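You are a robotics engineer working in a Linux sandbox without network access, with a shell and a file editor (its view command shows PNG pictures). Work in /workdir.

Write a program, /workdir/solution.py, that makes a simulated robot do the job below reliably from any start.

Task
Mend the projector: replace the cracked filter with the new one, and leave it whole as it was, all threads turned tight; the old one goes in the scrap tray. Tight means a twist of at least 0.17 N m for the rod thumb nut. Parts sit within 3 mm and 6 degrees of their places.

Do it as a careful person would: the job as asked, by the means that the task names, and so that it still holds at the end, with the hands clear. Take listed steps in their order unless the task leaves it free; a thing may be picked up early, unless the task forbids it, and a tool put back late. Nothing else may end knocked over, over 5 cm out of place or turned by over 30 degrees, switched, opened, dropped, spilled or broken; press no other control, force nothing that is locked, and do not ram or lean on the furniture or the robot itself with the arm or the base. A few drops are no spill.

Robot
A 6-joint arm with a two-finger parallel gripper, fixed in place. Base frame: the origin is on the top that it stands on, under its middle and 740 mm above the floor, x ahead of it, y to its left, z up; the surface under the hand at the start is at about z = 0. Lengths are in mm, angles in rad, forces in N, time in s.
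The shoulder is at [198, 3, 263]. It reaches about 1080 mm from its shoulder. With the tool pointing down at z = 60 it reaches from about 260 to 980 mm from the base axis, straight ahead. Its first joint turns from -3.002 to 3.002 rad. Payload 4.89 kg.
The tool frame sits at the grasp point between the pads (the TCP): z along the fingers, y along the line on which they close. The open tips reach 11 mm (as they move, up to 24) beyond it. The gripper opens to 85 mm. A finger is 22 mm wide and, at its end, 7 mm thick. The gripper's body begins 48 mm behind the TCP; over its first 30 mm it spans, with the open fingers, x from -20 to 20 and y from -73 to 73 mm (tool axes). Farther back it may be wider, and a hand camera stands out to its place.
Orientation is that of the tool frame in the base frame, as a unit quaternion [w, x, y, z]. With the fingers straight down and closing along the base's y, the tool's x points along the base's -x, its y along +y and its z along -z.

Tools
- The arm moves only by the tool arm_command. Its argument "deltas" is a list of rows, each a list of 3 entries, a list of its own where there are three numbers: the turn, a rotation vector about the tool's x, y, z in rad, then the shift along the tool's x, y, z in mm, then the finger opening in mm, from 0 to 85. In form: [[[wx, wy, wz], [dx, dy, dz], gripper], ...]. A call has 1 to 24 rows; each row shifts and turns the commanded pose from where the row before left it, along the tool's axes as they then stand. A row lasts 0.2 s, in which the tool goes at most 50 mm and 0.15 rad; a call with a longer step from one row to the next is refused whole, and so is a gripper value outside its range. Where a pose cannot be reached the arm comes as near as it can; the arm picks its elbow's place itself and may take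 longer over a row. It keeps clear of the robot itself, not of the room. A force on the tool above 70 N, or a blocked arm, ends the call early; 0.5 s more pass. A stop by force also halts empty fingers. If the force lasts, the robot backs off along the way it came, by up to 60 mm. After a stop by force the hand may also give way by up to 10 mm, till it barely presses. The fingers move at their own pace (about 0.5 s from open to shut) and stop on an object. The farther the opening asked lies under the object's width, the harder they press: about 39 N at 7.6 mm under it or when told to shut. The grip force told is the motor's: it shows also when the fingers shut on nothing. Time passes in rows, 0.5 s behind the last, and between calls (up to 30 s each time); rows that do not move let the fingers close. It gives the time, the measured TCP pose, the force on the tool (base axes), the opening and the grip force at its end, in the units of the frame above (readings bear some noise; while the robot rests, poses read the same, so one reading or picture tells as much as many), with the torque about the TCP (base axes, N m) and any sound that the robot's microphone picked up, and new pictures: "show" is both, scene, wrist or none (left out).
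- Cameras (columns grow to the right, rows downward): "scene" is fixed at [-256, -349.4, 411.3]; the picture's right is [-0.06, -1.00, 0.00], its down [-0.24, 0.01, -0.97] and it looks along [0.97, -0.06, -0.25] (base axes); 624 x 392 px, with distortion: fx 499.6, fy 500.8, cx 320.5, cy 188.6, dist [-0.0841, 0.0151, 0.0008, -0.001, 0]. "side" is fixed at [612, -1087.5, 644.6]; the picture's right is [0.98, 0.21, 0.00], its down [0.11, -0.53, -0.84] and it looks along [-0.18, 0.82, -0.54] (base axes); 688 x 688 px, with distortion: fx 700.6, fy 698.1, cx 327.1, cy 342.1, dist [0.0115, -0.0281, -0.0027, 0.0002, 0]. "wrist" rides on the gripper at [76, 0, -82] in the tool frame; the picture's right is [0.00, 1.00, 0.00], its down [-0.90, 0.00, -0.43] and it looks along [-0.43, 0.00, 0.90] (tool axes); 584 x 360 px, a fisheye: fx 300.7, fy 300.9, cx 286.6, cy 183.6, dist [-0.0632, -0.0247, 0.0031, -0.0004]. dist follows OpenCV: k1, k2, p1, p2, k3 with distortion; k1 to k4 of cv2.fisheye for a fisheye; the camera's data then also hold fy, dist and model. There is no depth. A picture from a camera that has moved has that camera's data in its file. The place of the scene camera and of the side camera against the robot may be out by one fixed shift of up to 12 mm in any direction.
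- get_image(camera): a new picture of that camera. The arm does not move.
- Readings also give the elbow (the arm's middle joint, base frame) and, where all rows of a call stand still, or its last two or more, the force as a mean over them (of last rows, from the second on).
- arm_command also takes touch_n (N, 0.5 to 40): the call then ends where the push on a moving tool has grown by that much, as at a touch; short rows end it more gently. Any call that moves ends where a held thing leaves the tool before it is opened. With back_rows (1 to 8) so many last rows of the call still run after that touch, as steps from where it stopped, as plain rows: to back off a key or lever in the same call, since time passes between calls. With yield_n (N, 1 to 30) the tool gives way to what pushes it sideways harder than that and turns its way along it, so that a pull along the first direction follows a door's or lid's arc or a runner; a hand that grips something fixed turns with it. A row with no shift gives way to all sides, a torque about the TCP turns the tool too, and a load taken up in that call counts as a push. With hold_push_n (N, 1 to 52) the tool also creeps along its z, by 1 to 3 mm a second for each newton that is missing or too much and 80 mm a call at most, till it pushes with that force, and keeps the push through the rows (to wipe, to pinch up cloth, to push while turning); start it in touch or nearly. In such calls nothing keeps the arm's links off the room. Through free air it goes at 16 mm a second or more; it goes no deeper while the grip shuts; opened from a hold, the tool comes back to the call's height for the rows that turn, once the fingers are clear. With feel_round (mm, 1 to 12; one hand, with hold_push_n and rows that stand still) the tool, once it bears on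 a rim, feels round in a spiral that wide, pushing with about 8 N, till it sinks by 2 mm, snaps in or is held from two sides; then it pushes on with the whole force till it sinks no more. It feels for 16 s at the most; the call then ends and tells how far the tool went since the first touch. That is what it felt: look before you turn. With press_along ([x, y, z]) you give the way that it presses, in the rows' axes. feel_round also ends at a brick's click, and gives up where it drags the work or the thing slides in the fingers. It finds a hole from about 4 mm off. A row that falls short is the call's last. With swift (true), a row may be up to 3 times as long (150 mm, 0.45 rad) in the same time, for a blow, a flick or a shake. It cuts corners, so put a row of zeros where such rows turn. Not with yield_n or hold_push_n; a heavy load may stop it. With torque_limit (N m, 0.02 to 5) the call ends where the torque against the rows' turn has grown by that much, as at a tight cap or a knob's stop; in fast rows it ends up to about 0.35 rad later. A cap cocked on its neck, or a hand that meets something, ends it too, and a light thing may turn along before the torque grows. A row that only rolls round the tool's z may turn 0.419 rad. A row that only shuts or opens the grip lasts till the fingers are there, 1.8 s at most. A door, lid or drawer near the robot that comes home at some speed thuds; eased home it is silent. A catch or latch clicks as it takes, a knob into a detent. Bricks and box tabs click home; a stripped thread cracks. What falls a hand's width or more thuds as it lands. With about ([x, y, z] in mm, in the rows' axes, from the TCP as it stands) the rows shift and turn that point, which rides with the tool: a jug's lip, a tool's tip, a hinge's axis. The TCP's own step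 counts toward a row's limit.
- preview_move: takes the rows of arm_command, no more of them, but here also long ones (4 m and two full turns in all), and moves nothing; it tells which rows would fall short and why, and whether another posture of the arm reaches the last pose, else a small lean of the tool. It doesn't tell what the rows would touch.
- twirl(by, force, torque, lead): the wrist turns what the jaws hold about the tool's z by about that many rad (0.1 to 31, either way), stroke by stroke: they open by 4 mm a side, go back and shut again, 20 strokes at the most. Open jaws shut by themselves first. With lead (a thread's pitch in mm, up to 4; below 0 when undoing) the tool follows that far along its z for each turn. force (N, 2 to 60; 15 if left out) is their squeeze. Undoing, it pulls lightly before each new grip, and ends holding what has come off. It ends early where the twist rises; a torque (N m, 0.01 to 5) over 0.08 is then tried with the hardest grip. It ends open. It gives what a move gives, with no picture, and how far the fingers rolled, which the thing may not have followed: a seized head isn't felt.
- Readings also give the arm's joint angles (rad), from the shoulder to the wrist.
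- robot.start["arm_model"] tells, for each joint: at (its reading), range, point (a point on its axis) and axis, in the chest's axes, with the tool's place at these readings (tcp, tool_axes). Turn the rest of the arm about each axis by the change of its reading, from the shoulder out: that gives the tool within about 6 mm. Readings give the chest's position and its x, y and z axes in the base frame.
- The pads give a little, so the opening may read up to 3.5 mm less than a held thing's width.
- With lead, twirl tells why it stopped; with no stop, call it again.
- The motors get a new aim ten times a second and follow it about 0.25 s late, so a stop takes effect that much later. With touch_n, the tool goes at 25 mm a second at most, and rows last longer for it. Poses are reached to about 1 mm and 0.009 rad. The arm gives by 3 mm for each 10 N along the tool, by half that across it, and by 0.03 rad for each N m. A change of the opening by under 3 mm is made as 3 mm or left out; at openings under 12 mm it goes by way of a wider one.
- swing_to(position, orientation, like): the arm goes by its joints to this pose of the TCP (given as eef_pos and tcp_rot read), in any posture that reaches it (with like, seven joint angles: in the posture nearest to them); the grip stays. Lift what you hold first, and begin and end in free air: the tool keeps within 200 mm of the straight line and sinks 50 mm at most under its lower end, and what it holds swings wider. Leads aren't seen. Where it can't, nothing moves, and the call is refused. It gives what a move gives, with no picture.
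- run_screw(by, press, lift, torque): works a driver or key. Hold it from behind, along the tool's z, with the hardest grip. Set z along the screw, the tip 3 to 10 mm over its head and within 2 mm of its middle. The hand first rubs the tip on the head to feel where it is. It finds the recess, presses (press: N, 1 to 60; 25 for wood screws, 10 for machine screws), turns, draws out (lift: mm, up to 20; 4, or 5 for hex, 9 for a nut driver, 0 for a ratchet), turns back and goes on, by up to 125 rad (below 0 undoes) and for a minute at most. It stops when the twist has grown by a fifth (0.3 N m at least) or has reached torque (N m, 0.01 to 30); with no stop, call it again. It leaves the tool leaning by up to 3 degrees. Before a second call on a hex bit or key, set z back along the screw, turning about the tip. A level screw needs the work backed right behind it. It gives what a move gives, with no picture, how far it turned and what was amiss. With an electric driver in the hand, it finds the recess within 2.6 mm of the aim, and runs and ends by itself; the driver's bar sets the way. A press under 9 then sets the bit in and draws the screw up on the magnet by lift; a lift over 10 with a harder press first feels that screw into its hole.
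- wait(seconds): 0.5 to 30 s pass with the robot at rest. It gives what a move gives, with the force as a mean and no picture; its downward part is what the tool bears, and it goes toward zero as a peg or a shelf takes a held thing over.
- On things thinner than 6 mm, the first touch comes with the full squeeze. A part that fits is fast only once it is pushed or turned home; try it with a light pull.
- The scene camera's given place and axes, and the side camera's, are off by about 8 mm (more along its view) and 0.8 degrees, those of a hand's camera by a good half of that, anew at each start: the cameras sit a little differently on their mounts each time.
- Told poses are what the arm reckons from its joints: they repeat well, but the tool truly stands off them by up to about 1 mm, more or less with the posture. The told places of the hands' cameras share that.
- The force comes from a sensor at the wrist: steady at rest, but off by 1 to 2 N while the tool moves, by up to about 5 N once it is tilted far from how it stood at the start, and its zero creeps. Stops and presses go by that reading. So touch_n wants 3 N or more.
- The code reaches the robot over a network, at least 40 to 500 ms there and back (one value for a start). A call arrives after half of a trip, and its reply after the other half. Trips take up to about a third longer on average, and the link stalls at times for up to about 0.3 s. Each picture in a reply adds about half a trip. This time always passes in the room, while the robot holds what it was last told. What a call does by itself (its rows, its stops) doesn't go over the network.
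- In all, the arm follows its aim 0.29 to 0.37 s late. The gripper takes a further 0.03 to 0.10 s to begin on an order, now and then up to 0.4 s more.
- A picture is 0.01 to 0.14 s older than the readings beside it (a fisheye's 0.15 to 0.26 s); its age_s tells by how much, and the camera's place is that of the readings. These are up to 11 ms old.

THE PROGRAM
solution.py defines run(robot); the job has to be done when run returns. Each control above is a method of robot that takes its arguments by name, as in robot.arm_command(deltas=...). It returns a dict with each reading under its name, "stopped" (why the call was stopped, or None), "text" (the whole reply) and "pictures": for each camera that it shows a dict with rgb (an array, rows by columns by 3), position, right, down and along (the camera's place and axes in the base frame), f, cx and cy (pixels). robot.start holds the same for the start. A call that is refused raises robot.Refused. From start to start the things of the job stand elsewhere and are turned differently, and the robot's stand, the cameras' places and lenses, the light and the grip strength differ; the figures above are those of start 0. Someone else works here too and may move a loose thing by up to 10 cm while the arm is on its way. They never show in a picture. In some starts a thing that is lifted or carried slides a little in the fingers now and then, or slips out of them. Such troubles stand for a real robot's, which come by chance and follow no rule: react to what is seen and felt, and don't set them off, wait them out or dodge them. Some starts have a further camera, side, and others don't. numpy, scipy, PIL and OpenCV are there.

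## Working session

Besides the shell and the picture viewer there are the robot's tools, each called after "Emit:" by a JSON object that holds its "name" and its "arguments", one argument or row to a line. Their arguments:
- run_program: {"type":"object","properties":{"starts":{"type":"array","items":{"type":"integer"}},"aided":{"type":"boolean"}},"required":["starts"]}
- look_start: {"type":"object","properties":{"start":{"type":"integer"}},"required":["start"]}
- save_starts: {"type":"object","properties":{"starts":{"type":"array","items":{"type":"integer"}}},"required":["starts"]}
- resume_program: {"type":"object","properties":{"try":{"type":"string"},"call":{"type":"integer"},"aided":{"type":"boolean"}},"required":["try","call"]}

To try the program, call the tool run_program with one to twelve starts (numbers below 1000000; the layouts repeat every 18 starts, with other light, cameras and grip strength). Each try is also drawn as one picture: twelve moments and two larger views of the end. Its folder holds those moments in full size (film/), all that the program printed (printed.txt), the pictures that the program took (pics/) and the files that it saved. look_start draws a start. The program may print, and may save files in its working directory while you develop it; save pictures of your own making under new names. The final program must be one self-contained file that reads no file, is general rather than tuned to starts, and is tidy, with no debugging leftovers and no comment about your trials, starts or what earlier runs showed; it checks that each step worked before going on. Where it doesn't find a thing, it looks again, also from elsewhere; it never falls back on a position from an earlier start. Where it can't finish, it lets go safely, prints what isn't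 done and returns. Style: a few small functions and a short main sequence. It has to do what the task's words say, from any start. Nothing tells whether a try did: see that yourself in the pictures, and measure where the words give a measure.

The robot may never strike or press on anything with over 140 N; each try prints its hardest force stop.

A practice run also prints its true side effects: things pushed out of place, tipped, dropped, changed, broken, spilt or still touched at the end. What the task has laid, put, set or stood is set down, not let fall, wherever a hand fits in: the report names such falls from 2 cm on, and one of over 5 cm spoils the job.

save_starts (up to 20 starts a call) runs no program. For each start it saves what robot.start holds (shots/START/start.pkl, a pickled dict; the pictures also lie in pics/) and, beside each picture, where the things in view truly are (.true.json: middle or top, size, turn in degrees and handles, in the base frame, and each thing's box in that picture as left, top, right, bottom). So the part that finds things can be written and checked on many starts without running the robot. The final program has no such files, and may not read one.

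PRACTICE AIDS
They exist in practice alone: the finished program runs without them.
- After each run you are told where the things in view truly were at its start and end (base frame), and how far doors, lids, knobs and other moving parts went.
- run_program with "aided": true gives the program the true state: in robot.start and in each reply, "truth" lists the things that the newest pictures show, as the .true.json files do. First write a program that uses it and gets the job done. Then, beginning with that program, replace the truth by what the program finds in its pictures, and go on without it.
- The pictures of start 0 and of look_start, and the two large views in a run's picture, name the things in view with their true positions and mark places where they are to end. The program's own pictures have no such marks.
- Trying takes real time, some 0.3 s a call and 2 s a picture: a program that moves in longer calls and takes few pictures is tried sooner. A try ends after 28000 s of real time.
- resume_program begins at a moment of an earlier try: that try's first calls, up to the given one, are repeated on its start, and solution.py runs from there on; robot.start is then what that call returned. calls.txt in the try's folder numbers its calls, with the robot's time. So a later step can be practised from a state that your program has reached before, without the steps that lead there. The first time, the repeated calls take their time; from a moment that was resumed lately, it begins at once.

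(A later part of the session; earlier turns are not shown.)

```bash
cd /workdir; cat dev/p2_hand.py
```

```text
# ---------------------------------------------------------------- the arm

ARM_AXIS, ARM_OFFSET = np.array([60.0, 0.0]), 133.0


def polar(xy):
    x, y = np.moveaxis(xy - ARM_AXIS, -1, 0)
    return np.hypot(x, y), np.arctan2(y, x)


def rest_heading(xy):
    """The tool's heading at this place with the last joint in the middle of its range."""
    radius, bearing = polar(xy)
    return bearing - np.arcsin(ARM_OFFSET / np.maximum(radius, ARM_OFFSET)) + np.pi


def roll_of(pose):
    return wrap(heading_of(pose) - rest_heading(xy_of(pose)))


def path(start, goals, step):
    """Tool poses from start by way of the goals, round the arm's axis and within the last joint's range."""
    poses = []
    for pair in zip([start, *goals], goals):
        first, last = (np.r_[polar(xy_of(p)), p[2, 3], rest_heading(xy_of(p)) + roll_of(p),
                             turn_of(np.linalg.inv(downward((0, 0), 0, heading_of(p))) @ p)] for p in pair)
        change = last - first
        length = np.linalg.norm(change[:3] * [1, max(first[0], last[0]), 1])
        count = int(max(length / step, (abs(change[3]) + np.linalg.norm(change[4:])) / .14)) + 1
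        for radius, bearing, z, heading, *lean in np.linspace(first, last, count + 1)[1:]:
            poses.append(downward(ARM_AXIS + radius * along(bearing), z, heading) @ frame(turn=lean))
    return poses


def tip_depth(opening):
    return np.interp(opening, [24, 44, 60, 85], [24.4, 22.3, 19.3, 11.4])


def hand_points(opening):
    """Points on the outside of the fingers, knuckles, palm, wrist and camera, in the tool's frame."""
    half, tip = opening / 2, tip_depth(opening)
    corners = [(11, half + 8, tip), (11, half + 14, tip - 20), (14, half + 20, tip - 36), (14, half + 32, tip - 46),
               (14, (half + 101) / 2, tip / 2 - 60), (14, 69, -75), (38, 25, -62), (40, 30, -150), (55, 45, -240)]
    points = [(a * x, b * y, z) for x, y, z in corners for a in (-1, 0, 1) for b in (-1, 1)]
    return np.array(points + [(x, y, z) for x, z in ((60, -85), (85, -75), (108, -90)) for y in (-20, 0, 20)])


class Room:
    """A map of the heights down to which the room has been seen to be free."""
    CELL, LEVELS, TALLEST = 5.0, (1, 8, 16, 25, 35, 45, 55, 65, ROD_TOP + 3, 135, 160, 190, 220), 285

    def __init__(self, views=()):
        self.cells, self.views = grid((400, 0), 1000, self.CELL, 0)[..., :2], deque(maxlen=30)
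        self.heights = np.full(self.cells.shape[:2], np.inf)
        for view in views:
            self.add(view)

    def add(self, view):
        self.views.append(view)
        near = np.linalg.norm(self.cells - view.origin[:2], axis=-1) < 500
        for z in self.LEVELS:
            doubt = near & (self.heights > z)
            free = view.floor_behind(np.c_[self.cells[doubt], np.full(doubt.sum(), z)]) < z
            self.heights[doubt] = np.where(free, z, self.heights[doubt])
        # No wall can stand between the arm and the places where the bench has been seen.
        seen = (self.heights < 5) | (polar(self.cells)[0] < 100)
        hull = cv2.fillConvexPoly(np.zeros(seen.shape, np.uint8), cv2.convexHull(np.argwhere(seen)[:, ::-1].copy()), 1)
        self.heights[(hull > 0) & (self.heights > self.TALLEST)] = self.TALLEST

    def add_projector(self, pose):
        """Mark its rods, and take the room over it as free, in a funnel."""
        x, y = np.moveaxis((self.cells - xy_of(pose)) @ pose[:2, :2], -1, 0)
        self.heights = np.minimum(self.heights, np.interp(np.hypot(x, y), [100, 190], [FILTER_TOP, 210], right=np.inf))
        self.heights[np.hypot(abs(x) - ROD_X, y) < 14] = ROD_TOP + 3

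    def index(self, points):
        return np.moveaxis((points[..., 1::-1] - self.cells[0, 0, ::-1]) / self.CELL, -1, 0)

    def depths(self, points, margin):
        """How far each point lies under the highest thing that may stand within the margin (mm) of it."""
        heights = ndimage.maximum_filter(self.heights, int(2 * margin / self.CELL) + 1)
        return ndimage.map_coordinates(heights, self.index(points), order=0, cval=np.inf) - points[..., 2]

    def free_spots(self, start, taken):
        """Some places in easy reach, with bare bench round them and on the way there from start; the best first."""
        room = np.min([ndimage.distance_transform_edt(self.heights < 5) * self.CELL]
                      + [np.linalg.norm(self.cells - xy, axis=-1) for xy in taken], 0)
        way = self.index(start + np.multiply.outer(np.linspace(0, 1, 16), self.cells - start))
        cramped = np.maximum(1 - ndimage.map_coordinates(room, way, order=0) / 45, 0).mean(0)
        radius = polar(self.cells)[0]
        score = (np.minimum(room, 90) - (.15 + .5 * cramped) * np.linalg.norm(self.cells - start, axis=-1)
                 - .5 * np.maximum(abs(radius - 550) - 190, 0))
        usable = (room > 25) & (radius > 325) & (abs(rest_heading(self.cells) - np.pi) < 1.75)
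        order = np.argsort(np.where(usable, -score, np.inf).ravel())[:min(1500, usable.sum())]
        return distinct(self.cells.reshape(-1, 2)[order], 60)[:6]

    def way_out(self, points, taken):
        """The shift along the bench that takes a thing with these points toward a free spot and past the least."""
        middle, shifts = points[:, :2].mean(0), 80 * along(np.arange(36) * np.pi / 18)
        swept = points[:, None, None, :2] + np.multiply.outer(np.linspace(.2, 1.4, 7), shifts)
        swept = np.insert(swept, 2, 10, axis=-1)
        blocked = sum((self.depths(swept, margin) > 0).mean((0, 1)) for margin in (0, 5, 10, 20))
        beside = sum(np.linalg.norm(middle + shifts - xy, axis=1) for xy in self.free_spots(middle, taken)[:1])
        log("way out", blocked, beside)
        return shifts[np.argmin(blocked + beside / 500)]


class Hand:
    """The robot's hand and its camera, with what they have seen and done so far."""

    def __init__(self, robot):
        self.robot, self.state, self.opening, self.load = robot, robot.start, 85.0, None
        self.aim, self.mount, self.room = self.pose(), np.zeros(6), Room()
        self.tried, self.placed, self.setbacks, self.misses = [], [], 0, 0

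    def pose(self):
        w, x, y, z = self.state["tcp_rot"]
        return frame(self.state["eef_pos"], Rotation.from_quat([x, y, z, w]).as_rotvec())

    def holds(self):
        return self.state["grip_width"] > self.opening + 4 and self.state["finger_force"] > 8

    def points(self):
        """Points on the hand and its load, in the tool's frame."""
        if not self.load:
            return hand_points(self.opening)
        load = place(self.load.pose, self.load.kind.outline[::3, :3])
        return np.vstack([hand_points(self.state["grip_width"]), load])

    def rows(self, poses):
        steps = [np.linalg.inv(a) @ b for a, b in zip([self.aim] + poses, poses)]
        return [[turn_of(step).tolist(), step[:3, 3].tolist(), self.opening] for step in steps]

    def command(self, rows, **options):
        self.state = self.robot.arm_command(deltas=rows, **options)
        if self.load and not self.holds():
            self.load, self.aim = None, self.pose()
            raise Setback("the part slipped out of the fingers")

    def stay(self, **options):
        self.command(self.rows([self.aim]), **options)

    def grip(self, opening):
        self.opening, self.load = float(opening), None
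        self.stay()

    def look(self):
        self.stay(show="wrist")
        self.room.add(View(self.state["pictures"]["wrist"], self.mount))
        return self.room.views[-1]

    def advance(self, goals, step, **guard):
        """Go toward these poses in turn; tells whether it got to the last without a stop."""
        rows = self.rows(path(self.aim, goals, step))
        for first in range(0, len(rows), 24):
            self.command(rows[first:first + 24], **guard)
            if self.state["stopped"]:
                break
        error = np.linalg.inv(goals[-1]) @ self.pose()
        arrived = not self.state["stopped"] and np.linalg.norm(error[:3, 3]) < 6
        # Half of a small error is friction, the other half is taken as drift of the commanded pose.
        self.aim = goals[-1] @ frame(error[:3, 3] / 2, turn_of(error) / 2) if arrived else self.pose()
        return arrived

    def move(self, *goals):
        """Go by way of these poses; high up, where only walls stand, it goes slowly and stops at a touch."""
        if not self.advance(goals, 35.0, **({"touch_n": 15} if goals[-1][2, 3] > HIGH + 20 else {})):
            raise Setback("the arm was stopped on its way")

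    def settle(self, goal):
        """Go to the pose as exactly as the arm's friction lets it."""
        for _ in range(4):
            self.move(goal)
            if apart(self.pose(), goal) < .35:
                break

    def feel(self, goal, force=6.0):
        """Go slowly up or down to the pose, but stop at a touch that comes again; tells how much was left."""
        left = np.inf
        for _ in range(4):
            arrived = self.advance([goal], 4.0, touch_n=force)
            before, left = left, abs(self.pose()[2, 3] - goal[2, 3])
            if arrived or left > before - 1 or "limit" in str(self.state["stopped"]):
                break
        return left

    def feel_round(self, radius):
        self.stay(hold_push_n=10, feel_round=radius)
        self.aim = self.pose()

    def twirl(self, by, torque):
        """Turn a nut in, or out (by < 0), following its thread; tells why the robot stopped early, if it did."""
        self.state = self.robot.twirl(by=by, lead=PITCH if by > 0 else -PITCH, force=30, torque=torque)
        self.aim = self.pose()
        log("twirl", self.state["stopped"], self.state["fingers rolled"], self.state["eef_pos"])
        return self.state["stopped"] or ""

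    def lowest(self, poses):
        """For each pose, the least height at which the hand and its load are seen to have room; HIGH at most."""
        depths = self.room.depths(np.array([place(at_height(pose, 0), self.points()) for pose in poses]), 15)
        return np.minimum(depths.max(1) + 10, HIGH)

    def crowding(self, poses):
        """For each pose, how much of the room close round the hand is not seen to be free."""
        points = np.array([place(pose, self.points()) for pose in poses])
        return sum((self.room.depths(points, margin) > 2).sum(1) for margin in (0, 5, 10, 20)) / 60

    def reaches(self, *goals):
        poses = path(self.aim, goals, 35.0)
        poses = poses[::-(len(poses) // 24 + 1)][::-1]
        return "every row is in reach" in self.robot.preview_move(deltas=self.rows(poses))["text"]

    def route(self, goal, *beyond):
        """A way to above the goal that keeps low where there is room; None if no such way is in reach."""
        track = [at_height(self.aim, 0)] + path(at_height(self.aim, 0), [at_height(goal, 0)], 25.0)
        least = min(self.aim[2, 3], goal[2, 3])
        needed = ndimage.maximum_filter1d(self.lowest(track), 3) if len(track) > 2 else np.zeros(2)
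        for low, high in ((0, HIGH), (0, 280), (0, 230), (0, NEAR), (NEAR, HIGH), (230, HIGH)):
            heights = np.clip(needed, max(low, least), max(high, least))
            way = [at_height(pose, z) for pose, z in zip(track, heights)]
            way.append(at_height(goal, max(goal[2, 3], min(heights[-1], NEAR))))
            if self.reaches(*way, goal, *beyond):
                return way
        return None

    def travel(self, goal, *beyond):
        """Go to the pose, if it and those beyond it are in reach; tells whether they are."""
        way = self.route(goal, *beyond)
        if way:
            log("travel", [round(p[2, 3]) for p in way], goal[:3, 3])
            self.move(*way)
            if way[-1][2, 3] > goal[2, 3] + 1 and self.feel(goal, 7.0) > 3:
                raise Setback("something is in the way")
        return way is not None
```

```bash
cd /workdir; cat dev/p3_job.py; cat dev/p4_dev.py; cat dev/e4.py; cat dev/build.sh dev/final.sh dev/resume.sh
```

```text
# ---------------------------------------------------------------- finding things

def views_from(hand, places, z):
    """Pictures from above these (place, turn), taken one by one from as near as there is reach and known room."""
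    if hand.aim[2, 3] < 60:
        hand.move(at_height(hand.aim, 70))
    hand.opening = 85.0
    for xy, turn in places:
        bearing = polar(xy)[1]
        for near in np.linspace(xy, ARM_AXIS + 480 * along(max(bearing, -1.5)), 4):
            goal = downward(near, z, bearing + np.pi + turn)
            lowest = hand.lowest([goal])[0]
            if (lowest < HIGH or not hand.room.views) and hand.travel(at_height(goal, max(z, lowest))):
                yield hand.look()
                break


def views_of(hand, xy, z):
    """Three pictures of the place, from where the hand can come low; their sides change after a setback."""
    stands, choices = np.vstack([xy, xy + 60 * along(np.arange(8) * np.pi / 4)]), []
    for turn in np.array([-1.2, 0, 1.2, -.6, .6, -1.8, 1.8]) + (0, .3, -.3)[hand.setbacks % 3]:
        lowest = hand.lowest([downward(stand, z, polar(stand)[1] + np.pi + turn) for stand in stands])
        excess = np.maximum(lowest - z, 0) // 50
        choices.append((excess.min(), len(choices), stands[excess.argmin()], turn))
    return list(islice(views_from(hand, [choice[2:] for choice in sorted(choices)], z), 3))


def search(hand, centres):
    """Pictures from high up: first round these places, then all over the bench."""
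    steps = (-70, -110), (-70, 110), (-240, 0), (120, -110), (120, 110), (-140, -280), (-140, 280)
    places = [place(upright(xy, 0, polar(xy)[1]), (*step, 0))[:2] for xy in centres for step in steps]
    places += [ARM_AXIS + radius * along(bearing) for radius in (350, 650) for bearing in np.arange(-2, 1.6, .5)]
    return views_from(hand, [(xy, 0) for xy in places], HIGH + 40)


def find_projector(hand):
    """Search for the projector, first round the red tray as the fixed cameras show it."""
    fixed = [View(picture) for name, picture in hand.robot.start["pictures"].items() if name != "wrist"]
    for view in search(hand, [point[:2] for view in fixed for point in patches(view, TRAY, (400, -100), 850)][:1]):
        for rough in spot([view], PROJECTOR, view.origin, 480):
            if abs(rough.pose[2, 3]) < 30 and (projector := survey(hand, rough.pose)):
                return projector
    raise Setback("the projector is not to be seen")


def survey(hand, rough):
    """Look at the projector from several sides, which gives its exact pose and calibrates the camera."""
    square = heading_of(rough) + np.round((rest_heading(xy_of(rough)) - heading_of(rough)) / (np.pi / 2)) * np.pi / 2
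    sightings = []
    for turn, back, side, z in ((0, 20, 0, 230), (-1, 15, 60, 160), (-1, 15, -60, 160), (0, 15, 60, 160),
                                (0, 15, -60, 160), (1, 15, 60, 160), (1, 15, -60, 160), (1, 20, 0, 150)):
        goal = downward(xy_of(rough), z, square + turn * np.pi / 2) @ frame((-back, side, 0))
        if hand.reaches(goal):
            hand.move(goal)
            view = hand.look()
            sightings += [(view, thing.pose) for thing in spot([view], PROJECTOR, xy_of(rough), 50)]
    if len(sightings) < 5:
        return None
    hand.mount, pose, share = calibrate(sightings)
    log("cal", len(sightings), hand.mount[:3], hand.mount[3:] * 1e3, xy_of(pose), np.degrees(heading_of(pose)), share)
    hand.room = Room(View(view.lens, hand.mount) for view in hand.room.views)
    hand.room.add_projector(pose)
    return best([Thing(share, PROJECTOR, pose)])


def amid_bench(view, kind):
    """The places of the kind's patches that have bench or tray round them."""
    ring = np.c_[(abs(kind.outline[:, 0]).max() + 20) * along(np.arange(24) * np.pi / 12), np.zeros(24)]
    return [point[:2] for point in patches(view, kind, view.origin, 450)
            if np.isfinite(view.floor_behind(point + ring)).mean() > .35]


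def leads(hand, projector, kinds):
    """Places where such a thing may lie: by the latest pictures, where the hand has been, then by a new search."""
    for kind, view in product(kinds, reversed(hand.room.views)):
        yield from amid_bench(view, kind)
    yield from [xy_of(projector)] + hand.placed[::-1]
    for view in search(hand, [xy_of(projector)]):
        yield from (xy for kind in kinds for xy in amid_bench(view, kind))


def lies_loose(thing, projector):
    """Whether the thing lies beside the projector or on top of it: it is no part of it, nor printed on the leaflet."""
    points = place(np.linalg.inv(projector) @ thing.pose, thing.kind.outline[:, :3])
    (x, y, z), bottom = abs(points.mean(0)), points[:, 2].min()
    beside = (x > 45 or y > 25) and -6 < bottom < 28
    on_top = x < 50 and y < 30 and z > FILTER_SEAT and bottom < ROD_TOP + 3
    return beside or on_top and np.hypot(x - ROD_X, y) > 5


def locate(hand, projector, name, kinds, wanted=lambda views, thing: True):
    """Follow the leads, with a close look from three sides, till one of them is the loose thing that is wanted."""
    checked = []
    for xy in leads(hand, projector, kinds):
        if all(np.linalg.norm(xy - other) > 50 for other in checked):
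            checked.append(xy)
            views = views_of(hand, xy, 100)
            for thing in (thing for kind in kinds if views for thing in spot(views, kind, xy, 2 * kind.width + 40)):
                log("seen", name, KN(thing), thing.pose[:3, 3], np.degrees([tilt_of(thing.pose), heading_of(thing.pose)]), thing.share, "lead", xy)
                if lies_loose(thing, projector) and wanted(views, thing):
                    return thing
    raise Setback(f"the {name} is not to be seen")


def locate_filter(hand, projector, cracked):
    """The filter that is on the rods, else the loose one; one that is not face up may be either."""
    return (on_rods(hand, FITTED_FILTER, raised(projector, FILTER_SEAT))
            or locate(hand, projector, "cracked filter" if cracked else "new filter", [FILTER, FILTER_FACE_DOWN],
                      lambda views, thing: tilt_of(thing.pose) > 1 or is_cracked(views, thing.pose) == cracked))


def on_rods(hand, kind, seat):
    """The part that is on the rods, on this seat or over it; None if there is none."""
    views = views_of(hand, xy_of(seat), NEAR + 25)
    if len(views) < 2:
        raise Setback("the projector is out of reach")
    things = [fit(views, kind, at_height(seat, z), THREADED) for z in np.arange(seat[2, 3], ROD_TOP + 1, 6)]
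    log("on rods", KN(things[0]), len(views), [(t.share, (t.pose - seat)[:3, 3]) for t in [max(things, key=lambda t: t.share)]])
    return best(thing for thing in things
                if apart(thing.pose, seat) < 3 and seat[2, 3] - 7 < thing.pose[2, 3] < ROD_TOP + 4)


def is_seated(thing, seat):
    return thing is not None and abs(thing.pose[2, 3] - seat[2, 3]) < 2.5


def is_askew(thing):
    return tilt_of(thing.pose) > (.1 if thing.kind.period else .35)


# ---------------------------------------------------------------- handling

def grip_pose(thing, heading, lean=0.0, shift=0.0):
    """The tool's pose for holding the thing across its width, with the fingertips just above what it lies on."""
    x, y, z = place(thing.pose, (shift, 0, 8))
    sag = thing.kind.width / 2 * abs(thing.pose[2, 1]) * (thing.kind.period > 0)
    bottom = z - 8 if not is_askew(thing) else max(place(thing.pose, thing.kind.outline[:, :3])[:, 2].min(), 0)
    tips = downward((x, y), max(z - 6 - sag, bottom + 2 + 7 * abs(np.sin(lean))), heading)
    return tips @ frame(turn=(0, lean, 0)) @ frame((4 * np.sign(lean), 0, -tip_depth(thing.kind.width)))


def both_ways(xy, heading):
    """The heading and its opposite as far as the last joint has them in its range, the easier first."""
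    rolls = wrap(heading - rest_heading(xy) + np.array([0, np.pi]))
    return [rest_heading(xy) + roll for roll in sorted(rolls, key=abs) if abs(roll) < 2.75]


def round_about(xy):
    """Headings for handling a round thing, the easier for the last joint first."""
    return rest_heading(xy) + .6 * np.array([0, 1, -1, 2, -2, 3, -3])


def pitch(forward, up):
    """The lean of the hand that would bring an axis upright; half a turn counts as positive."""
    return wrap(np.arctan2(forward, up) - .6) + .6


def holds_on(thing, awkward):
    """The ways of gripping the thing, leaning so that a toppled one can be turned up; then ways that reach farther."""
    xy, (length, across, axis) = xy_of(thing.pose), thing.pose[:3, :3].T
    if thing.kind.period:
        length = length if abs(length[2]) < .7 else np.cross(across, (0, 0, 1))
        headings = both_ways(xy, np.arctan2(length[1], length[0]))
        spares, shifts = [heading + turn for turn in (0, .5, -.5) for heading in headings], (0, 20, -20)
    else:
        on_side = [heading + turn for turn in (0, .3, -.3) for heading in both_ways(xy, np.arctan2(axis[1], axis[0]))]
        spares, shifts = round_about(xy), (0,)
        headings = on_side if abs(axis[2]) < .9 else spares
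    leans = {heading: -.6 * np.fix(np.clip(pitch(axis[:2] @ along(heading), axis[2]), -1, 1)) for heading in headings}
    ways = dict.fromkeys((heading, part * lean) for part in (1, .5, 0) for heading, lean in leans.items())
    return ([grip_pose(thing, *way, shift) for shift in shifts[:3 if awkward else 1] for way in ways],
            [grip_pose(thing, way, lean, shift) for lean, way, shift in product((.4, -.4, .7, -.7), spares, shifts)])


def rest_pose(hand, xy, z, heading):
    """The tool's pose for setting its load down here, leaning so that the load is as upright as it can be."""
    x, y, down = hand.load.pose[:3, 2]
    most = 1.3 if hand.load.kind.period else 1.0
    lean = np.clip([-y, pitch(x, -down) * (abs(y) < .8), 0], [-.5, -.6, 0], [.5, most, 0])
    pose = downward(xy, 0, heading) @ frame(turn=(0, lean[1], 0)) @ frame(turn=(lean[0], 0, 0))
    pose[:2, 3] -= place(pose @ hand.load.pose, (0, 0, 8))[:2] - xy
    return raised(pose, z - place(pose, hand.points())[:, 2].min())


def approach(hand, *choices):
    """Go to just above a pose from the first list that has one in reach; roomy and untried poses come first."""
    for goals in filter(None, choices):
        tries = [sum(apart(goal, old) < 10 and abs(roll_of(goal) - roll_of(old)) < .2 for old in hand.tried)
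                 for goal in goals]
        costs = hand.crowding(goals) + .002 * np.arange(len(goals)) + .15 * np.array(tries)
        log("costs", costs[:14], costs.argmin(), costs.min())
        for goal in (goals[i] for i in np.argsort(costs)):
            hand.tried.append(goal)
            if hand.travel(raised(goal, 42), goal):
                return goal
    raise Setback("the place is out of reach")


def hover(hand, thing, *choices):
    """Approach one of these poses at the thing, and see that it is still there."""
    goal = approach(hand, *choices)
    seen = fit([hand.look()], thing.kind, thing.pose, (1, 1, 1, .02, .02, .02), 1.5)
    log("hover", seen.share, (seen.pose - thing.pose)[:3, 3], goal[:3, 3], np.degrees([heading_of(goal), np.pi - tilt_of(goal)]))
    if seen.share < .7 * thing.kind.least:
        raise Setback("the thing is not where it was seen")
    return goal


def over_rods(hand, goal):
    if not hand.travel(at_height(goal, NEAR), goal):
        raise Setback("the projector is out of reach")


def straddle(hand, goal, short=5.0):
    """Lower the open fingers round a thing; they may end that much short of the goal."""
    hand.settle(at_height(goal, hand.aim[2, 3]))
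    left = hand.feel(goal, 7.0)
    log("straddle", left, hand.pose()[:3, 3] - goal[:3, 3])
    if left > short:
        hand.move(raised(hand.aim, 42))
        raise Setback("the fingers met something")


def let_go(hand, width):
    hand.grip(width + 14)
    hand.move(raised(hand.aim, 42))


def lift(hand, thing, rise):
    """Shut the fingers on the thing between them and draw it up; tells whether it is held square."""
    square = not is_askew(thing) and tilt_of(hand.aim) > np.pi - .1 and apart(hand.aim, thing.pose) < 8
    pose = upright(xy_of(hand.aim), thing.pose[2, 3], heading_of(hand.aim)) if square else thing.pose
    hand.grip(thing.kind.width - 9 if square else 0)
    log("grip", hand.state["grip_width"], hand.state["finger_force"], hand.state["wrist_force"])
    if hand.holds() and (9 if thing.kind.period else 20) < hand.state["grip_width"] < thing.kind.width + 4:
        hand.load = Thing(thing.share, FILTER if thing.kind.period else NUT, np.linalg.inv(hand.pose()) @ pose)
        if hand.feel(raised(hand.aim, rise), 15.0) < 3:
            return square
    let_go(hand, thing.kind.width)
    raise Setback("the part could not be lifted")


def drag_clear(hand, thing):
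    """Press on a thing that the fingers can't get round, and slide it out to where it has more room."""
    points = place(thing.pose, thing.kind.outline[:, :3])
    xy, top = place(thing.pose, (0, 0, 6))[:2], points[:, 2].max()
    hand.grip(0)
    goal = hover(hand, thing, [downward(xy, top, heading) @ frame(turn=(0, lean, 0)) @ frame((0, 0, -tip_depth(0)))
                               for lean, heading in product((0, .3, -.3), round_about(xy))])
    left = hand.feel(raised(goal, -top))
    shift = hand.room.way_out(points, hand.placed)
    log("drag", left, top, shift)
    if 8 < left < top + 5:
        hand.advance([frame((*shift, 0)) @ hand.aim], 4.0, hold_push_n=8, touch_n=20)
    log("dragged", hand.state["eef_pos"], hand.state["wrist_force"])
    hand.move(raised(hand.aim, 42))


def pick(hand, thing, may_drag=False):
    """Pick the thing up and tell that it is held; one that is hemmed in or askew is only put to rights."""
    hand.misses += 1
    if may_drag and hand.misses % 3 == 0 and thing.pose[2, 3] < 40:
        drag_clear(hand, thing)
        return False
    hand.grip(thing.kind.width + 14)
    goal = hover(hand, thing, *holds_on(thing, is_askew(thing) or hand.misses > 1))
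    if thing.kind.period and abs(goal[:3, 1] @ thing.pose[:3, 0]) > .3:
        hand.grip(80)  # the fingers come down aslant, and turn the filter as they shut
    straddle(hand, goal, 22 if is_askew(thing) else 7)
    square = lift(hand, thing, 42)
    hand.misses = 0
    if not square:
        park(hand)
    return hand.load is not None


def set_down(hand, goal):
    """Lower the held thing till it stands, and let go of it."""
    height = hand.feel(raised(goal, -12)) - 12
    log("set down", height, hand.state["eef_pos"], np.degrees(np.pi - tilt_of(goal)))
    hand.placed.append(xy_of(goal))
    if not -11 < height < 16:
        raise Setback("the part does not stand where it should")
    let_go(hand, hand.state["grip_width"])


def park(hand):
    """Set the held thing down on a free part of the bench."""
    spots = hand.room.free_spots(xy_of(hand.aim), hand.placed)
    set_down(hand, approach(hand, [rest_pose(hand, xy, 0, heading) for xy in spots for heading in round_about(xy)]))


def slide_on(hand, seat):
    """Lower the held part over the rods onto its seat, feeling for them if it meets their tips, and let go."""
    over_rods(hand, seat @ np.linalg.inv(hand.load.pose))
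    seen = fit([hand.look()], hand.load.kind, hand.pose() @ hand.load.pose, PINCHED)
    log("in hand", (np.linalg.inv(hand.pose()) @ seen.pose)[:3, 3], np.degrees(wrap(heading_of(seen.pose) - heading_of(hand.pose()))), seen.share, "was", hand.load.pose[:3, 3])
    goal = seat @ (np.linalg.inv(seen.pose) @ hand.pose() if seen.share > .5 else np.linalg.inv(hand.load.pose))
    hand.settle(raised(goal, ROD_TOP - seat[2, 3] + 7))
    for radius in (4, 8, None):
        height = hand.feel(raised(goal, -8)) - 8
        log("slide on", height, xy_of(hand.pose()) - xy_of(goal), hand.state["wrist_force"])
        if height < 6:
            return let_go(hand, hand.load.kind.width)
        if radius:
            hand.feel_round(radius)
            goal[:2, 3] = xy_of(hand.aim)
    hand.feel(at_height(hand.aim, NEAR), 15.0)
    raise Setback("the part does not go onto the rods")


def turn_nut(hand, seat, nut, sense, torque):
    """Take hold of the nut on its rod and turn it; tells why the turning stopped."""
    goal = grip_pose(nut._replace(pose=at_height(seat, max(seat[2, 3], nut.pose[2, 3]))), rest_heading(xy_of(seat)))
    hand.grip(NUT.width + 14)
    over_rods(hand, goal)
    straddle(hand, goal)
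    return next(filter(None, (hand.twirl(31 * sense, torque) for _ in range(4))), "")


# ---------------------------------------------------------------- the steps of the job
# Each step first looks: it tells that it is done only if it sees so, and otherwise does what is missing.

def take_off_nut(hand, projector, x):
    seat = projector @ frame((x, 0, NUT_SEAT))
    nut = on_rods(hand, NUT, seat)
    if nut is None:
        return True
    turn_nut(hand, seat, nut, -1, .8)
    lift(hand, nut._replace(pose=at_height(seat, hand.aim[2, 3] - tip_depth(NUT.width) - 2)), 18)
    park(hand)
    return False


def scrap_filter(hand, projector):
    tray = locate(hand, projector, "scrap tray", [TRAY])
    old = locate_filter(hand, projector, cracked=True)
    inside = (abs(place(np.linalg.inv(tray.pose) @ old.pose, FILTER.outline[:, :3])) < [62, 47, 26]).all()
    was_set_down = any(np.linalg.norm(xy_of(old.pose) - xy) < 10 for xy in hand.placed[-1:])
    if inside and (was_set_down or hand.misses > 8):
        return True
    if pick(hand, old, may_drag=not inside):
        xy = xy_of(tray.pose)
        goals = [rest_pose(hand, xy, TRAY_FLOOR, heading) for heading in both_ways(xy, heading_of(tray.pose))]
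        leaning = [goal @ frame(turn=(*.2 * way, 0)) for goal in goals for way in along(np.arange(4) * np.pi / 2)]
        set_down(hand, hover(hand, tray, goals, leaning))
    return False


def fit_filter(hand, projector):
    seat = upright(xy_of(projector), FILTER_SEAT, both_ways(xy_of(projector), heading_of(projector))[0])
    new = locate_filter(hand, projector, cracked=False)
    if new.kind is FITTED_FILTER and is_seated(new, seat):
        return True
    if pick(hand, new, may_drag=True):
        slide_on(hand, seat)
    return False


def fit_nut(hand, projector, x):
    seat = projector @ frame((x, 0, NUT_SEAT))
    nut = on_rods(hand, NUT, seat)
    if nut is None:
        if pick(hand, locate(hand, projector, "nut", [NUT], lambda views, thing: not has_cord(views, thing.pose))):
            slide_on(hand, upright(xy_of(seat), THREAD_START, rest_heading(xy_of(seat))))
        return False
    if nut.pose[2, 3] < THREAD_START + 5:
        # It is drawn up twice, since a peak in the twist's reading can end the turning early.
        why = turn_nut(hand, seat, nut, 1, TIGHT) + hand.twirl(3, TIGHT)
        let_go(hand, NUT.width)
        if "torque asked for" in why and is_seated(on_rods(hand, NUT, seat), seat):
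            return True
    take_off_nut(hand, projector, x)
    return False


def withdraw(hand):
    return hand.travel(at_height(hand.aim, max(hand.aim[2, 3], 230)))


def until_done(hand, step, *arguments):
    """Repeat the step, each time with an empty hand, till it tells that it is done; None if it never does."""
    hand.tried.clear()
    for _ in range(ROUNDS):
        try:
            if hand.load:
                park(hand)
            log("==", step.__name__, arguments[1:])
            if result := step(hand, *arguments):
                return result
        except (Setback, hand.robot.Refused) as setback:
            hand.setbacks += 1
            print(f"{step.__name__.replace('_', ' ')}: {setback}")
            log("SETBACK", setback)
    return None


def run(robot):
    hand = Hand(robot)
    steps = [("taking off the first nut", take_off_nut, -ROD_X),
             ("taking off the second nut", take_off_nut, ROD_X),
             ("putting the cracked filter in the tray", scrap_filter),
             ("fitting the new filter", fit_filter),
             ("screwing on the first nut", fit_nut, -ROD_X),
             ("screwing on the second nut", fit_nut, ROD_X)]
    projector = until_done(hand, find_projector)
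    while projector and steps and until_done(hand, steps[0][1], projector.pose, *steps[0][2:]):
        steps.pop(0)
    until_done(hand, withdraw)
    print("Not done: " + "; ".join(step[0] for step in steps) if steps else "The projector is mended.")


# ---- development only
import json as _json
np.set_printoptions(suppress=True, linewidth=200, precision=2)
_LOG = open("log.txt", "w", buffering=1)
_CALLS = open("trace.txt", "w", buffering=1)
_N = [0, 0.0]


def _fmt(x):
    if isinstance(x, (float, np.floating)):
        return round(float(x), 2)
    if isinstance(x, (list, tuple)):
        return [_fmt(v) for v in x]
    return x


def log(*a):
    print(f"#{_N[0]} {_N[1]:.0f}s", *[_fmt(x) for x in a], file=_LOG)


def KN(thing):
    return [k for k, v in globals().items() if v is thing.kind][0]


class _Spy:
    def __init__(self, robot):
        self._r, self.start, self.Refused = robot, robot.start, robot.Refused

    def __getattr__(self, name):
        def call(**kw):
            r = getattr(self._r, name)(**kw)
            _N[0] += 1
            if name == "preview_move":
                print(_N[0], name, r["text"][:200], file=_CALLS)
                if "every" not in r["text"]:
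                    log("PREVIEW", r["text"][:110])
                return r
            _N[1] = r.get("clock", _N[1])
            args = {k: (len(v), v[-1][2]) if k == "deltas" else v for k, v in kw.items()}
            skip = ("text", "pictures", "elbow", "chest position", "chest axes", "joint angles", "joints allow a turn about the tool's z of", "truth")
            print(_N[0], name, args, {k: v for k, v in r.items() if k not in skip}, file=_CALLS)
            if r.get("truth"):
                print("   truth", [(t["name"], t.get("centre"), t["yaw"], t.get("tilt")) for t in r["truth"] if "filter" in t["name"] or "nut" in t["name"] or "tray" in t["name"]], file=_CALLS)
            if r.get("stopped") and "as much as was asked" not in r["stopped"] and name != "twirl":
                log("STOP", r["stopped"], r.get("eef_pos"))
            if any("sound" in k or "heard" in k for k in r):
                log("SOUND", {k: v for k, v in r.items() if "sound" in k or "heard" in k})
            return r
        return call


_run = run


def run(robot):
    _run(_Spy(robot))


# ---- dev: induced drops
import random as _random
_RATE = {True: .7, False: .3}
_rng = _random.Random()
_D = {"left": None, "load": None}
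_command = Hand.command


def _cmd(self, rows, **options):
    if self.load is not None and self.load is not _D["load"]:
        _D["load"] = self.load
        _D["left"] = _rng.uniform(50, 190) if _rng.random() < _RATE[self.load.kind.period > 0] and _D.setdefault("n", 0) < 4 and not is_askew(self.load._replace(pose=self.pose() @ self.load.pose)) else None
    if self.load is not None and _D["left"] is not None:
        for i, row in enumerate(rows):
            _D["left"] -= np.linalg.norm(row[1])
            if _D["left"] < 0:
                _D["left"] = None
                _D["n"] += 1
                rows = rows[:i] + [[r[0], r[1], min(85, self.load.kind.width + 25)] for r in rows[i:i + 2]]
                try:
                    return _command(self, rows, **options)
                finally:
                    log("INDUCED DROP", self.state["eef_pos"])
    return _command(self, rows, **options)


Hand.command = _cmd
_look = Hand.look


def _lk(self):
    v = _look(self)
    _D["truth"] = [(t["name"][:9], t.get("centre"), t["yaw"], t.get("tilt")) for t in self.state.get("truth", []) if "filter" in t["name"] or "nut" in t["name"]]
    return v


Hand.look = _lk
_locate = locate


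def locate(*a, **k):
    try:
        return _locate(*a, **k)
    finally:
        log("TRUTH", _D.get("truth"))
cd /workdir; cat dev/p1_vision.py dev/p2_hand.py dev/p3_job.py dev/p4_dev.py $@ > solution.py; python3 -m py_compile solution.py; date
cd /workdir; cat dev/p1_vision.py dev/p2_hand.py dev/p3_job.py | grep -v '^ *log(' > ${1:-solution.py}; python3 -m py_compile ${1:-solution.py}; awk 'length>120{print FILENAME":"FNR": "$0}' ${1:-solution.py}; wc -l ${1:-solution.py}
# usage: resume.sh run step [extra]
python3 - "$1" "$2" <<'P' > dev/e6.py
import sys
exec(open('/workdir/dev/lib.py').read())
m,p=mount_of(sys.argv[1])
print(f'''

def find_projector(hand):
    hand.mount = np.array({m.tolist()})
    pose = np.array({p.tolist()})
    hand.move(at_height(hand.aim, 230))
    for view, _ in zip(search(hand, [xy_of(pose)]), range(2)):
        pass
    hand.room.add_projector(pose)
    log("cal", 0, hand.mount[:3], hand.mount[3:] * 1e3, xy_of(pose), np.degrees(heading_of(pose)), 0)
    return Thing(1, PROJECTOR, pose)


_FIRST, _until, _count = {sys.argv[2]}, until_done, [0]


def until_done(hand, step, *a):
    _count[0] += 1
    return True if 1 < _count[0] < _FIRST + 2 else _until(hand, step, *a)
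''')
P
sh dev/build.sh dev/e6.py $3
```

```bash
cd /workdir; for s in 207; do grep -v "costs" runs/029_start$s/log.txt | sed 's/array//g' | cut -c1-260 | tail -90 | head -70; done
```

```text
#563 1158s PREVIEW would fall short: row 3, 4, 5, 6, 7 (row 3: the arm would meet the robot's body; short by 34.0 mm and 0.0 rad;
#564 1158s PREVIEW would fall short: row 3, 4, 5, 6, 7 (row 3: the arm would meet the robot's body; short by 34.0 mm and 0.0 rad;
#565 1158s PREVIEW would fall short: row 3, 4, 5, 6, 7 (row 3: the arm would meet the robot's body; short by 34.0 mm and 0.0 rad;
#566 1158s PREVIEW would fall short: row 3, 4, 5, 6, 7 (row 3: the arm would meet the robot's body; short by 34.0 mm and 0.0 rad;
#567 1158s PREVIEW would fall short: row 1, 2, 3, 5, 6, 7 (row 1: the arm would meet the robot's body; short by 31.0 mm and 0.0 r
#568 1158s PREVIEW would fall short: row 1, 2, 3, 4, 5 (row 1: the arm would meet the robot's body; short by 34.0 mm and 0.0 rad;
#568 1158s == withdraw []
#569 1158s PREVIEW would fall short: row 3, 4, 5, 6, 7 (row 3: the arm would meet the robot's body; short by 34.0 mm and 0.0 rad;
#570 1158s PREVIEW would fall short: row 3, 4, 5, 6, 7 (row 3: the arm would meet the robot's body; short by 34.0 mm and 0.0 rad;
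#571 1158s PREVIEW would fall short: row 3, 4, 5, 6, 7 (row 3: the arm would meet the robot's body; short by 34.0 mm and 0.0 rad;
#572 1158s PREVIEW would fall short: row 3, 4, 5, 6, 7 (row 3: the arm would meet the robot's body; short by 34.0 mm and 0.0 rad;
#573 1158s PREVIEW would fall short: row 1, 2, 3, 5, 6, 7 (row 1: the arm would meet the robot's body; short by 31.0 mm and 0.0 r
#574 1158s PREVIEW would fall short: row 1, 2, 3, 4, 5 (row 1: the arm would meet the robot's body; short by 34.0 mm and 0.0 rad;
#574 1158s == withdraw []
#575 1158s PREVIEW would fall short: row 3, 4, 5, 6, 7 (row 3: the arm would meet the robot's body; short by 34.0 mm and 0.0 rad;
#576 1158s PREVIEW would fall short: row 3, 4, 5, 6, 7 (row 3: the arm would meet the robot's body; short by 34.0 mm and 0.0 rad;
#577 1158s PREVIEW would fall short: row 3, 4, 5, 6, 7 (row 3: the arm would meet the robot's body; short by 34.0 mm and 0.0 rad;
#578 1158s PREVIEW would fall short: row 3, 4, 5, 6, 7 (row 3: the arm would meet the robot's body; short by 34.0 mm and 0.0 rad;
#579 1158s PREVIEW would fall short: row 1, 2, 3, 5, 6, 7 (row 1: the arm would meet the robot's body; short by 31.0 mm and 0.0 r
#580 1158s PREVIEW would fall short: row 1, 2, 3, 4, 5 (row 1: the arm would meet the robot's body; short by 34.0 mm and 0.0 rad;
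#580 1158s == withdraw []
#581 1158s PREVIEW would fall short: row 3, 4, 5, 6, 7 (row 3: the arm would meet the robot's body; short by 34.0 mm and 0.0 rad;
#582 1158s PREVIEW would fall short: row 3, 4, 5, 6, 7 (row 3: the arm would meet the robot's body; short by 34.0 mm and 0.0 rad;
#583 1158s PREVIEW would fall short: row 3, 4, 5, 6, 7 (row 3: the arm would meet the robot's body; short by 34.0 mm and 0.0 rad;
#584 1158s PREVIEW would fall short: row 3, 4, 5, 6, 7 (row 3: the arm would meet the robot's body; short by 34.0 mm and 0.0 rad;
#585 1158s PREVIEW would fall short: row 1, 2, 3, 5, 6, 7 (row 1: the arm would meet the robot's body; short by 31.0 mm and 0.0 r
#586 1158s PREVIEW would fall short: row 1, 2, 3, 4, 5 (row 1: the arm would meet the robot's body; short by 34.0 mm and 0.0 rad;
#586 1158s == withdraw []
#587 1158s PREVIEW would fall short: row 3, 4, 5, 6, 7 (row 3: the arm would meet the robot's body; short by 34.0 mm and 0.0 rad;
#588 1158s PREVIEW would fall short: row 3, 4, 5, 6, 7 (row 3: the arm would meet the robot's body; short by 34.0 mm and 0.0 rad;
#589 1158s PREVIEW would fall short: row 3, 4, 5, 6, 7 (row 3: the arm would meet the robot's body; short by 34.0 mm and 0.0 rad;
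#590 1158s PREVIEW would fall short: row 3, 4, 5, 6, 7 (row 3: the arm would meet the robot's body; short by 34.0 mm and 0.0 rad;
#591 1158s PREVIEW would fall short: row 1, 2, 3, 5, 6, 7 (row 1: the arm would meet the robot's body; short by 31.0 mm and 0.0 r
#592 1158s PREVIEW would fall short: row 1, 2, 3, 4, 5 (row 1: the arm would meet the robot's body; short by 34.0 mm and 0.0 rad;
#592 1158s == withdraw []
#593 1158s PREVIEW would fall short: row 3, 4, 5, 6, 7 (row 3: the arm would meet the robot's body; short by 34.0 mm and 0.0 rad;
#594 1158s PREVIEW would fall short: row 3, 4, 5, 6, 7 (row 3: the arm would meet the robot's body; short by 34.0 mm and 0.0 rad;
#595 1158s PREVIEW would fall short: row 3, 4, 5, 6, 7 (row 3: the arm would meet the robot's body; short by 34.0 mm and 0.0 rad;
#596 1158s PREVIEW would fall short: row 3, 4, 5, 6, 7 (row 3: the arm would meet the robot's body; short by 34.0 mm and 0.0 rad;
#597 1158s PREVIEW would fall short: row 1, 2, 3, 5, 6, 7 (row 1: the arm would meet the robot's body; short by 31.0 mm and 0.0 r
#598 1158s PREVIEW would fall short: row 1, 2, 3, 4, 5 (row 1: the arm would meet the robot's body; short by 34.0 mm and 0.0 rad;
#598 1158s == withdraw []
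#599 1158s PREVIEW would fall short: row 3, 4, 5, 6, 7 (row 3: the arm would meet the robot's body; short by 34.0 mm and 0.0 rad;
#600 1158s PREVIEW would fall short: row 3, 4, 5, 6, 7 (row 3: the arm would meet the robot's body; short by 34.0 mm and 0.0 rad;
#601 1158s PREVIEW would fall short: row 3, 4, 5, 6, 7 (row 3: the arm would meet the robot's body; short by 34.0 mm and 0.0 rad;
#602 1158s PREVIEW would fall short: row 3, 4, 5, 6, 7 (row 3: the arm would meet the robot's body; short by 34.0 mm and 0.0 rad;
#603 1158s PREVIEW would fall short: row 1, 2, 3, 5, 6, 7 (row 1: the arm would meet the robot's body; short by 31.0 mm and 0.0 r
#604 1158s PREVIEW would fall short: row 1, 2, 3, 4, 5 (row 1: the arm would meet the robot's body; short by 34.0 mm and 0.0 rad;
#604 1158s == withdraw []
#605 1158s PREVIEW would fall short: row 3, 4, 5, 6, 7 (row 3: the arm would meet the robot's body; short by 34.0 mm and 0.0 rad;
#606 1158s PREVIEW would fall short: row 3, 4, 5, 6, 7 (row 3: the arm would meet the robot's body; short by 34.0 mm and 0.0 rad;
#607 1158s PREVIEW would fall short: row 3, 4, 5, 6, 7 (row 3: the arm would meet the robot's body; short by 34.0 mm and 0.0 rad;
#608 1158s PREVIEW would fall short: row 3, 4, 5, 6, 7 (row 3: the arm would meet the robot's body; short by 34.0 mm and 0.0 rad;
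#609 1158s PREVIEW would fall short: row 1, 2, 3, 5, 6, 7 (row 1: the arm would meet the robot's body; short by 31.0 mm and 0.0 r
#610 1158s PREVIEW would fall short: row 1, 2, 3, 4, 5 (row 1: the arm would meet the robot's body; short by 34.0 mm and 0.0 rad;
#610 1158s == withdraw []
#611 1158s PREVIEW would fall short: row 3, 4, 5, 6, 7 (row 3: the arm would meet the robot's body; short by 34.0 mm and 0.0 rad;
#612 1158s PREVIEW would fall short: row 3, 4, 5, 6, 7 (row 3: the arm would meet the robot's body; short by 34.0 mm and 0.0 rad;
#613 1158s PREVIEW would fall short: row 3, 4, 5, 6, 7 (row 3: the arm would meet the robot's body; short by 34.0 mm and 0.0 rad;
#614 1158s PREVIEW would fall short: row 3, 4, 5, 6, 7 (row 3: the arm would meet the robot's body; short by 34.0 mm and 0.0 rad;
#615 1158s PREVIEW would fall short: row 1, 2, 3, 5, 6, 7 (row 1: the arm would meet the robot's body; short by 31.0 mm and 0.0 r
#616 1158s PREVIEW would fall short: row 1, 2, 3, 4, 5 (row 1: the arm would meet the robot's body; short by 34.0 mm and 0.0 rad;
#616 1158s == withdraw []
#617 1158s PREVIEW would fall short: row 3, 4, 5, 6, 7 (row 3: the arm would meet the robot's body; short by 34.0 mm and 0.0 rad;
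#618 1158s PREVIEW would fall short: row 3, 4, 5, 6, 7 (row 3: the arm would meet the robot's body; short by 34.0 mm and 0.0 rad;
#619 1158s PREVIEW would fall short: row 3, 4, 5, 6, 7 (row 3: the arm would meet the robot's body; short by 34.0 mm and 0.0 rad;
#620 1158s PREVIEW would fall short: row 3, 4, 5, 6, 7 (row 3: the arm would meet the robot's body; short by 34.0 mm and 0.0 rad;
#621 1158s PREVIEW would fall short: row 1, 2, 3, 5, 6, 7 (row 1: the arm would meet the robot's body; short by 31.0 mm and 0.0 r
#622 1158s PREVIEW would fall short: row 1, 2, 3, 4, 5 (row 1: the arm would meet the robot's body; short by 34.0 mm and 0.0 rad;
#622 1158s == withdraw []
```

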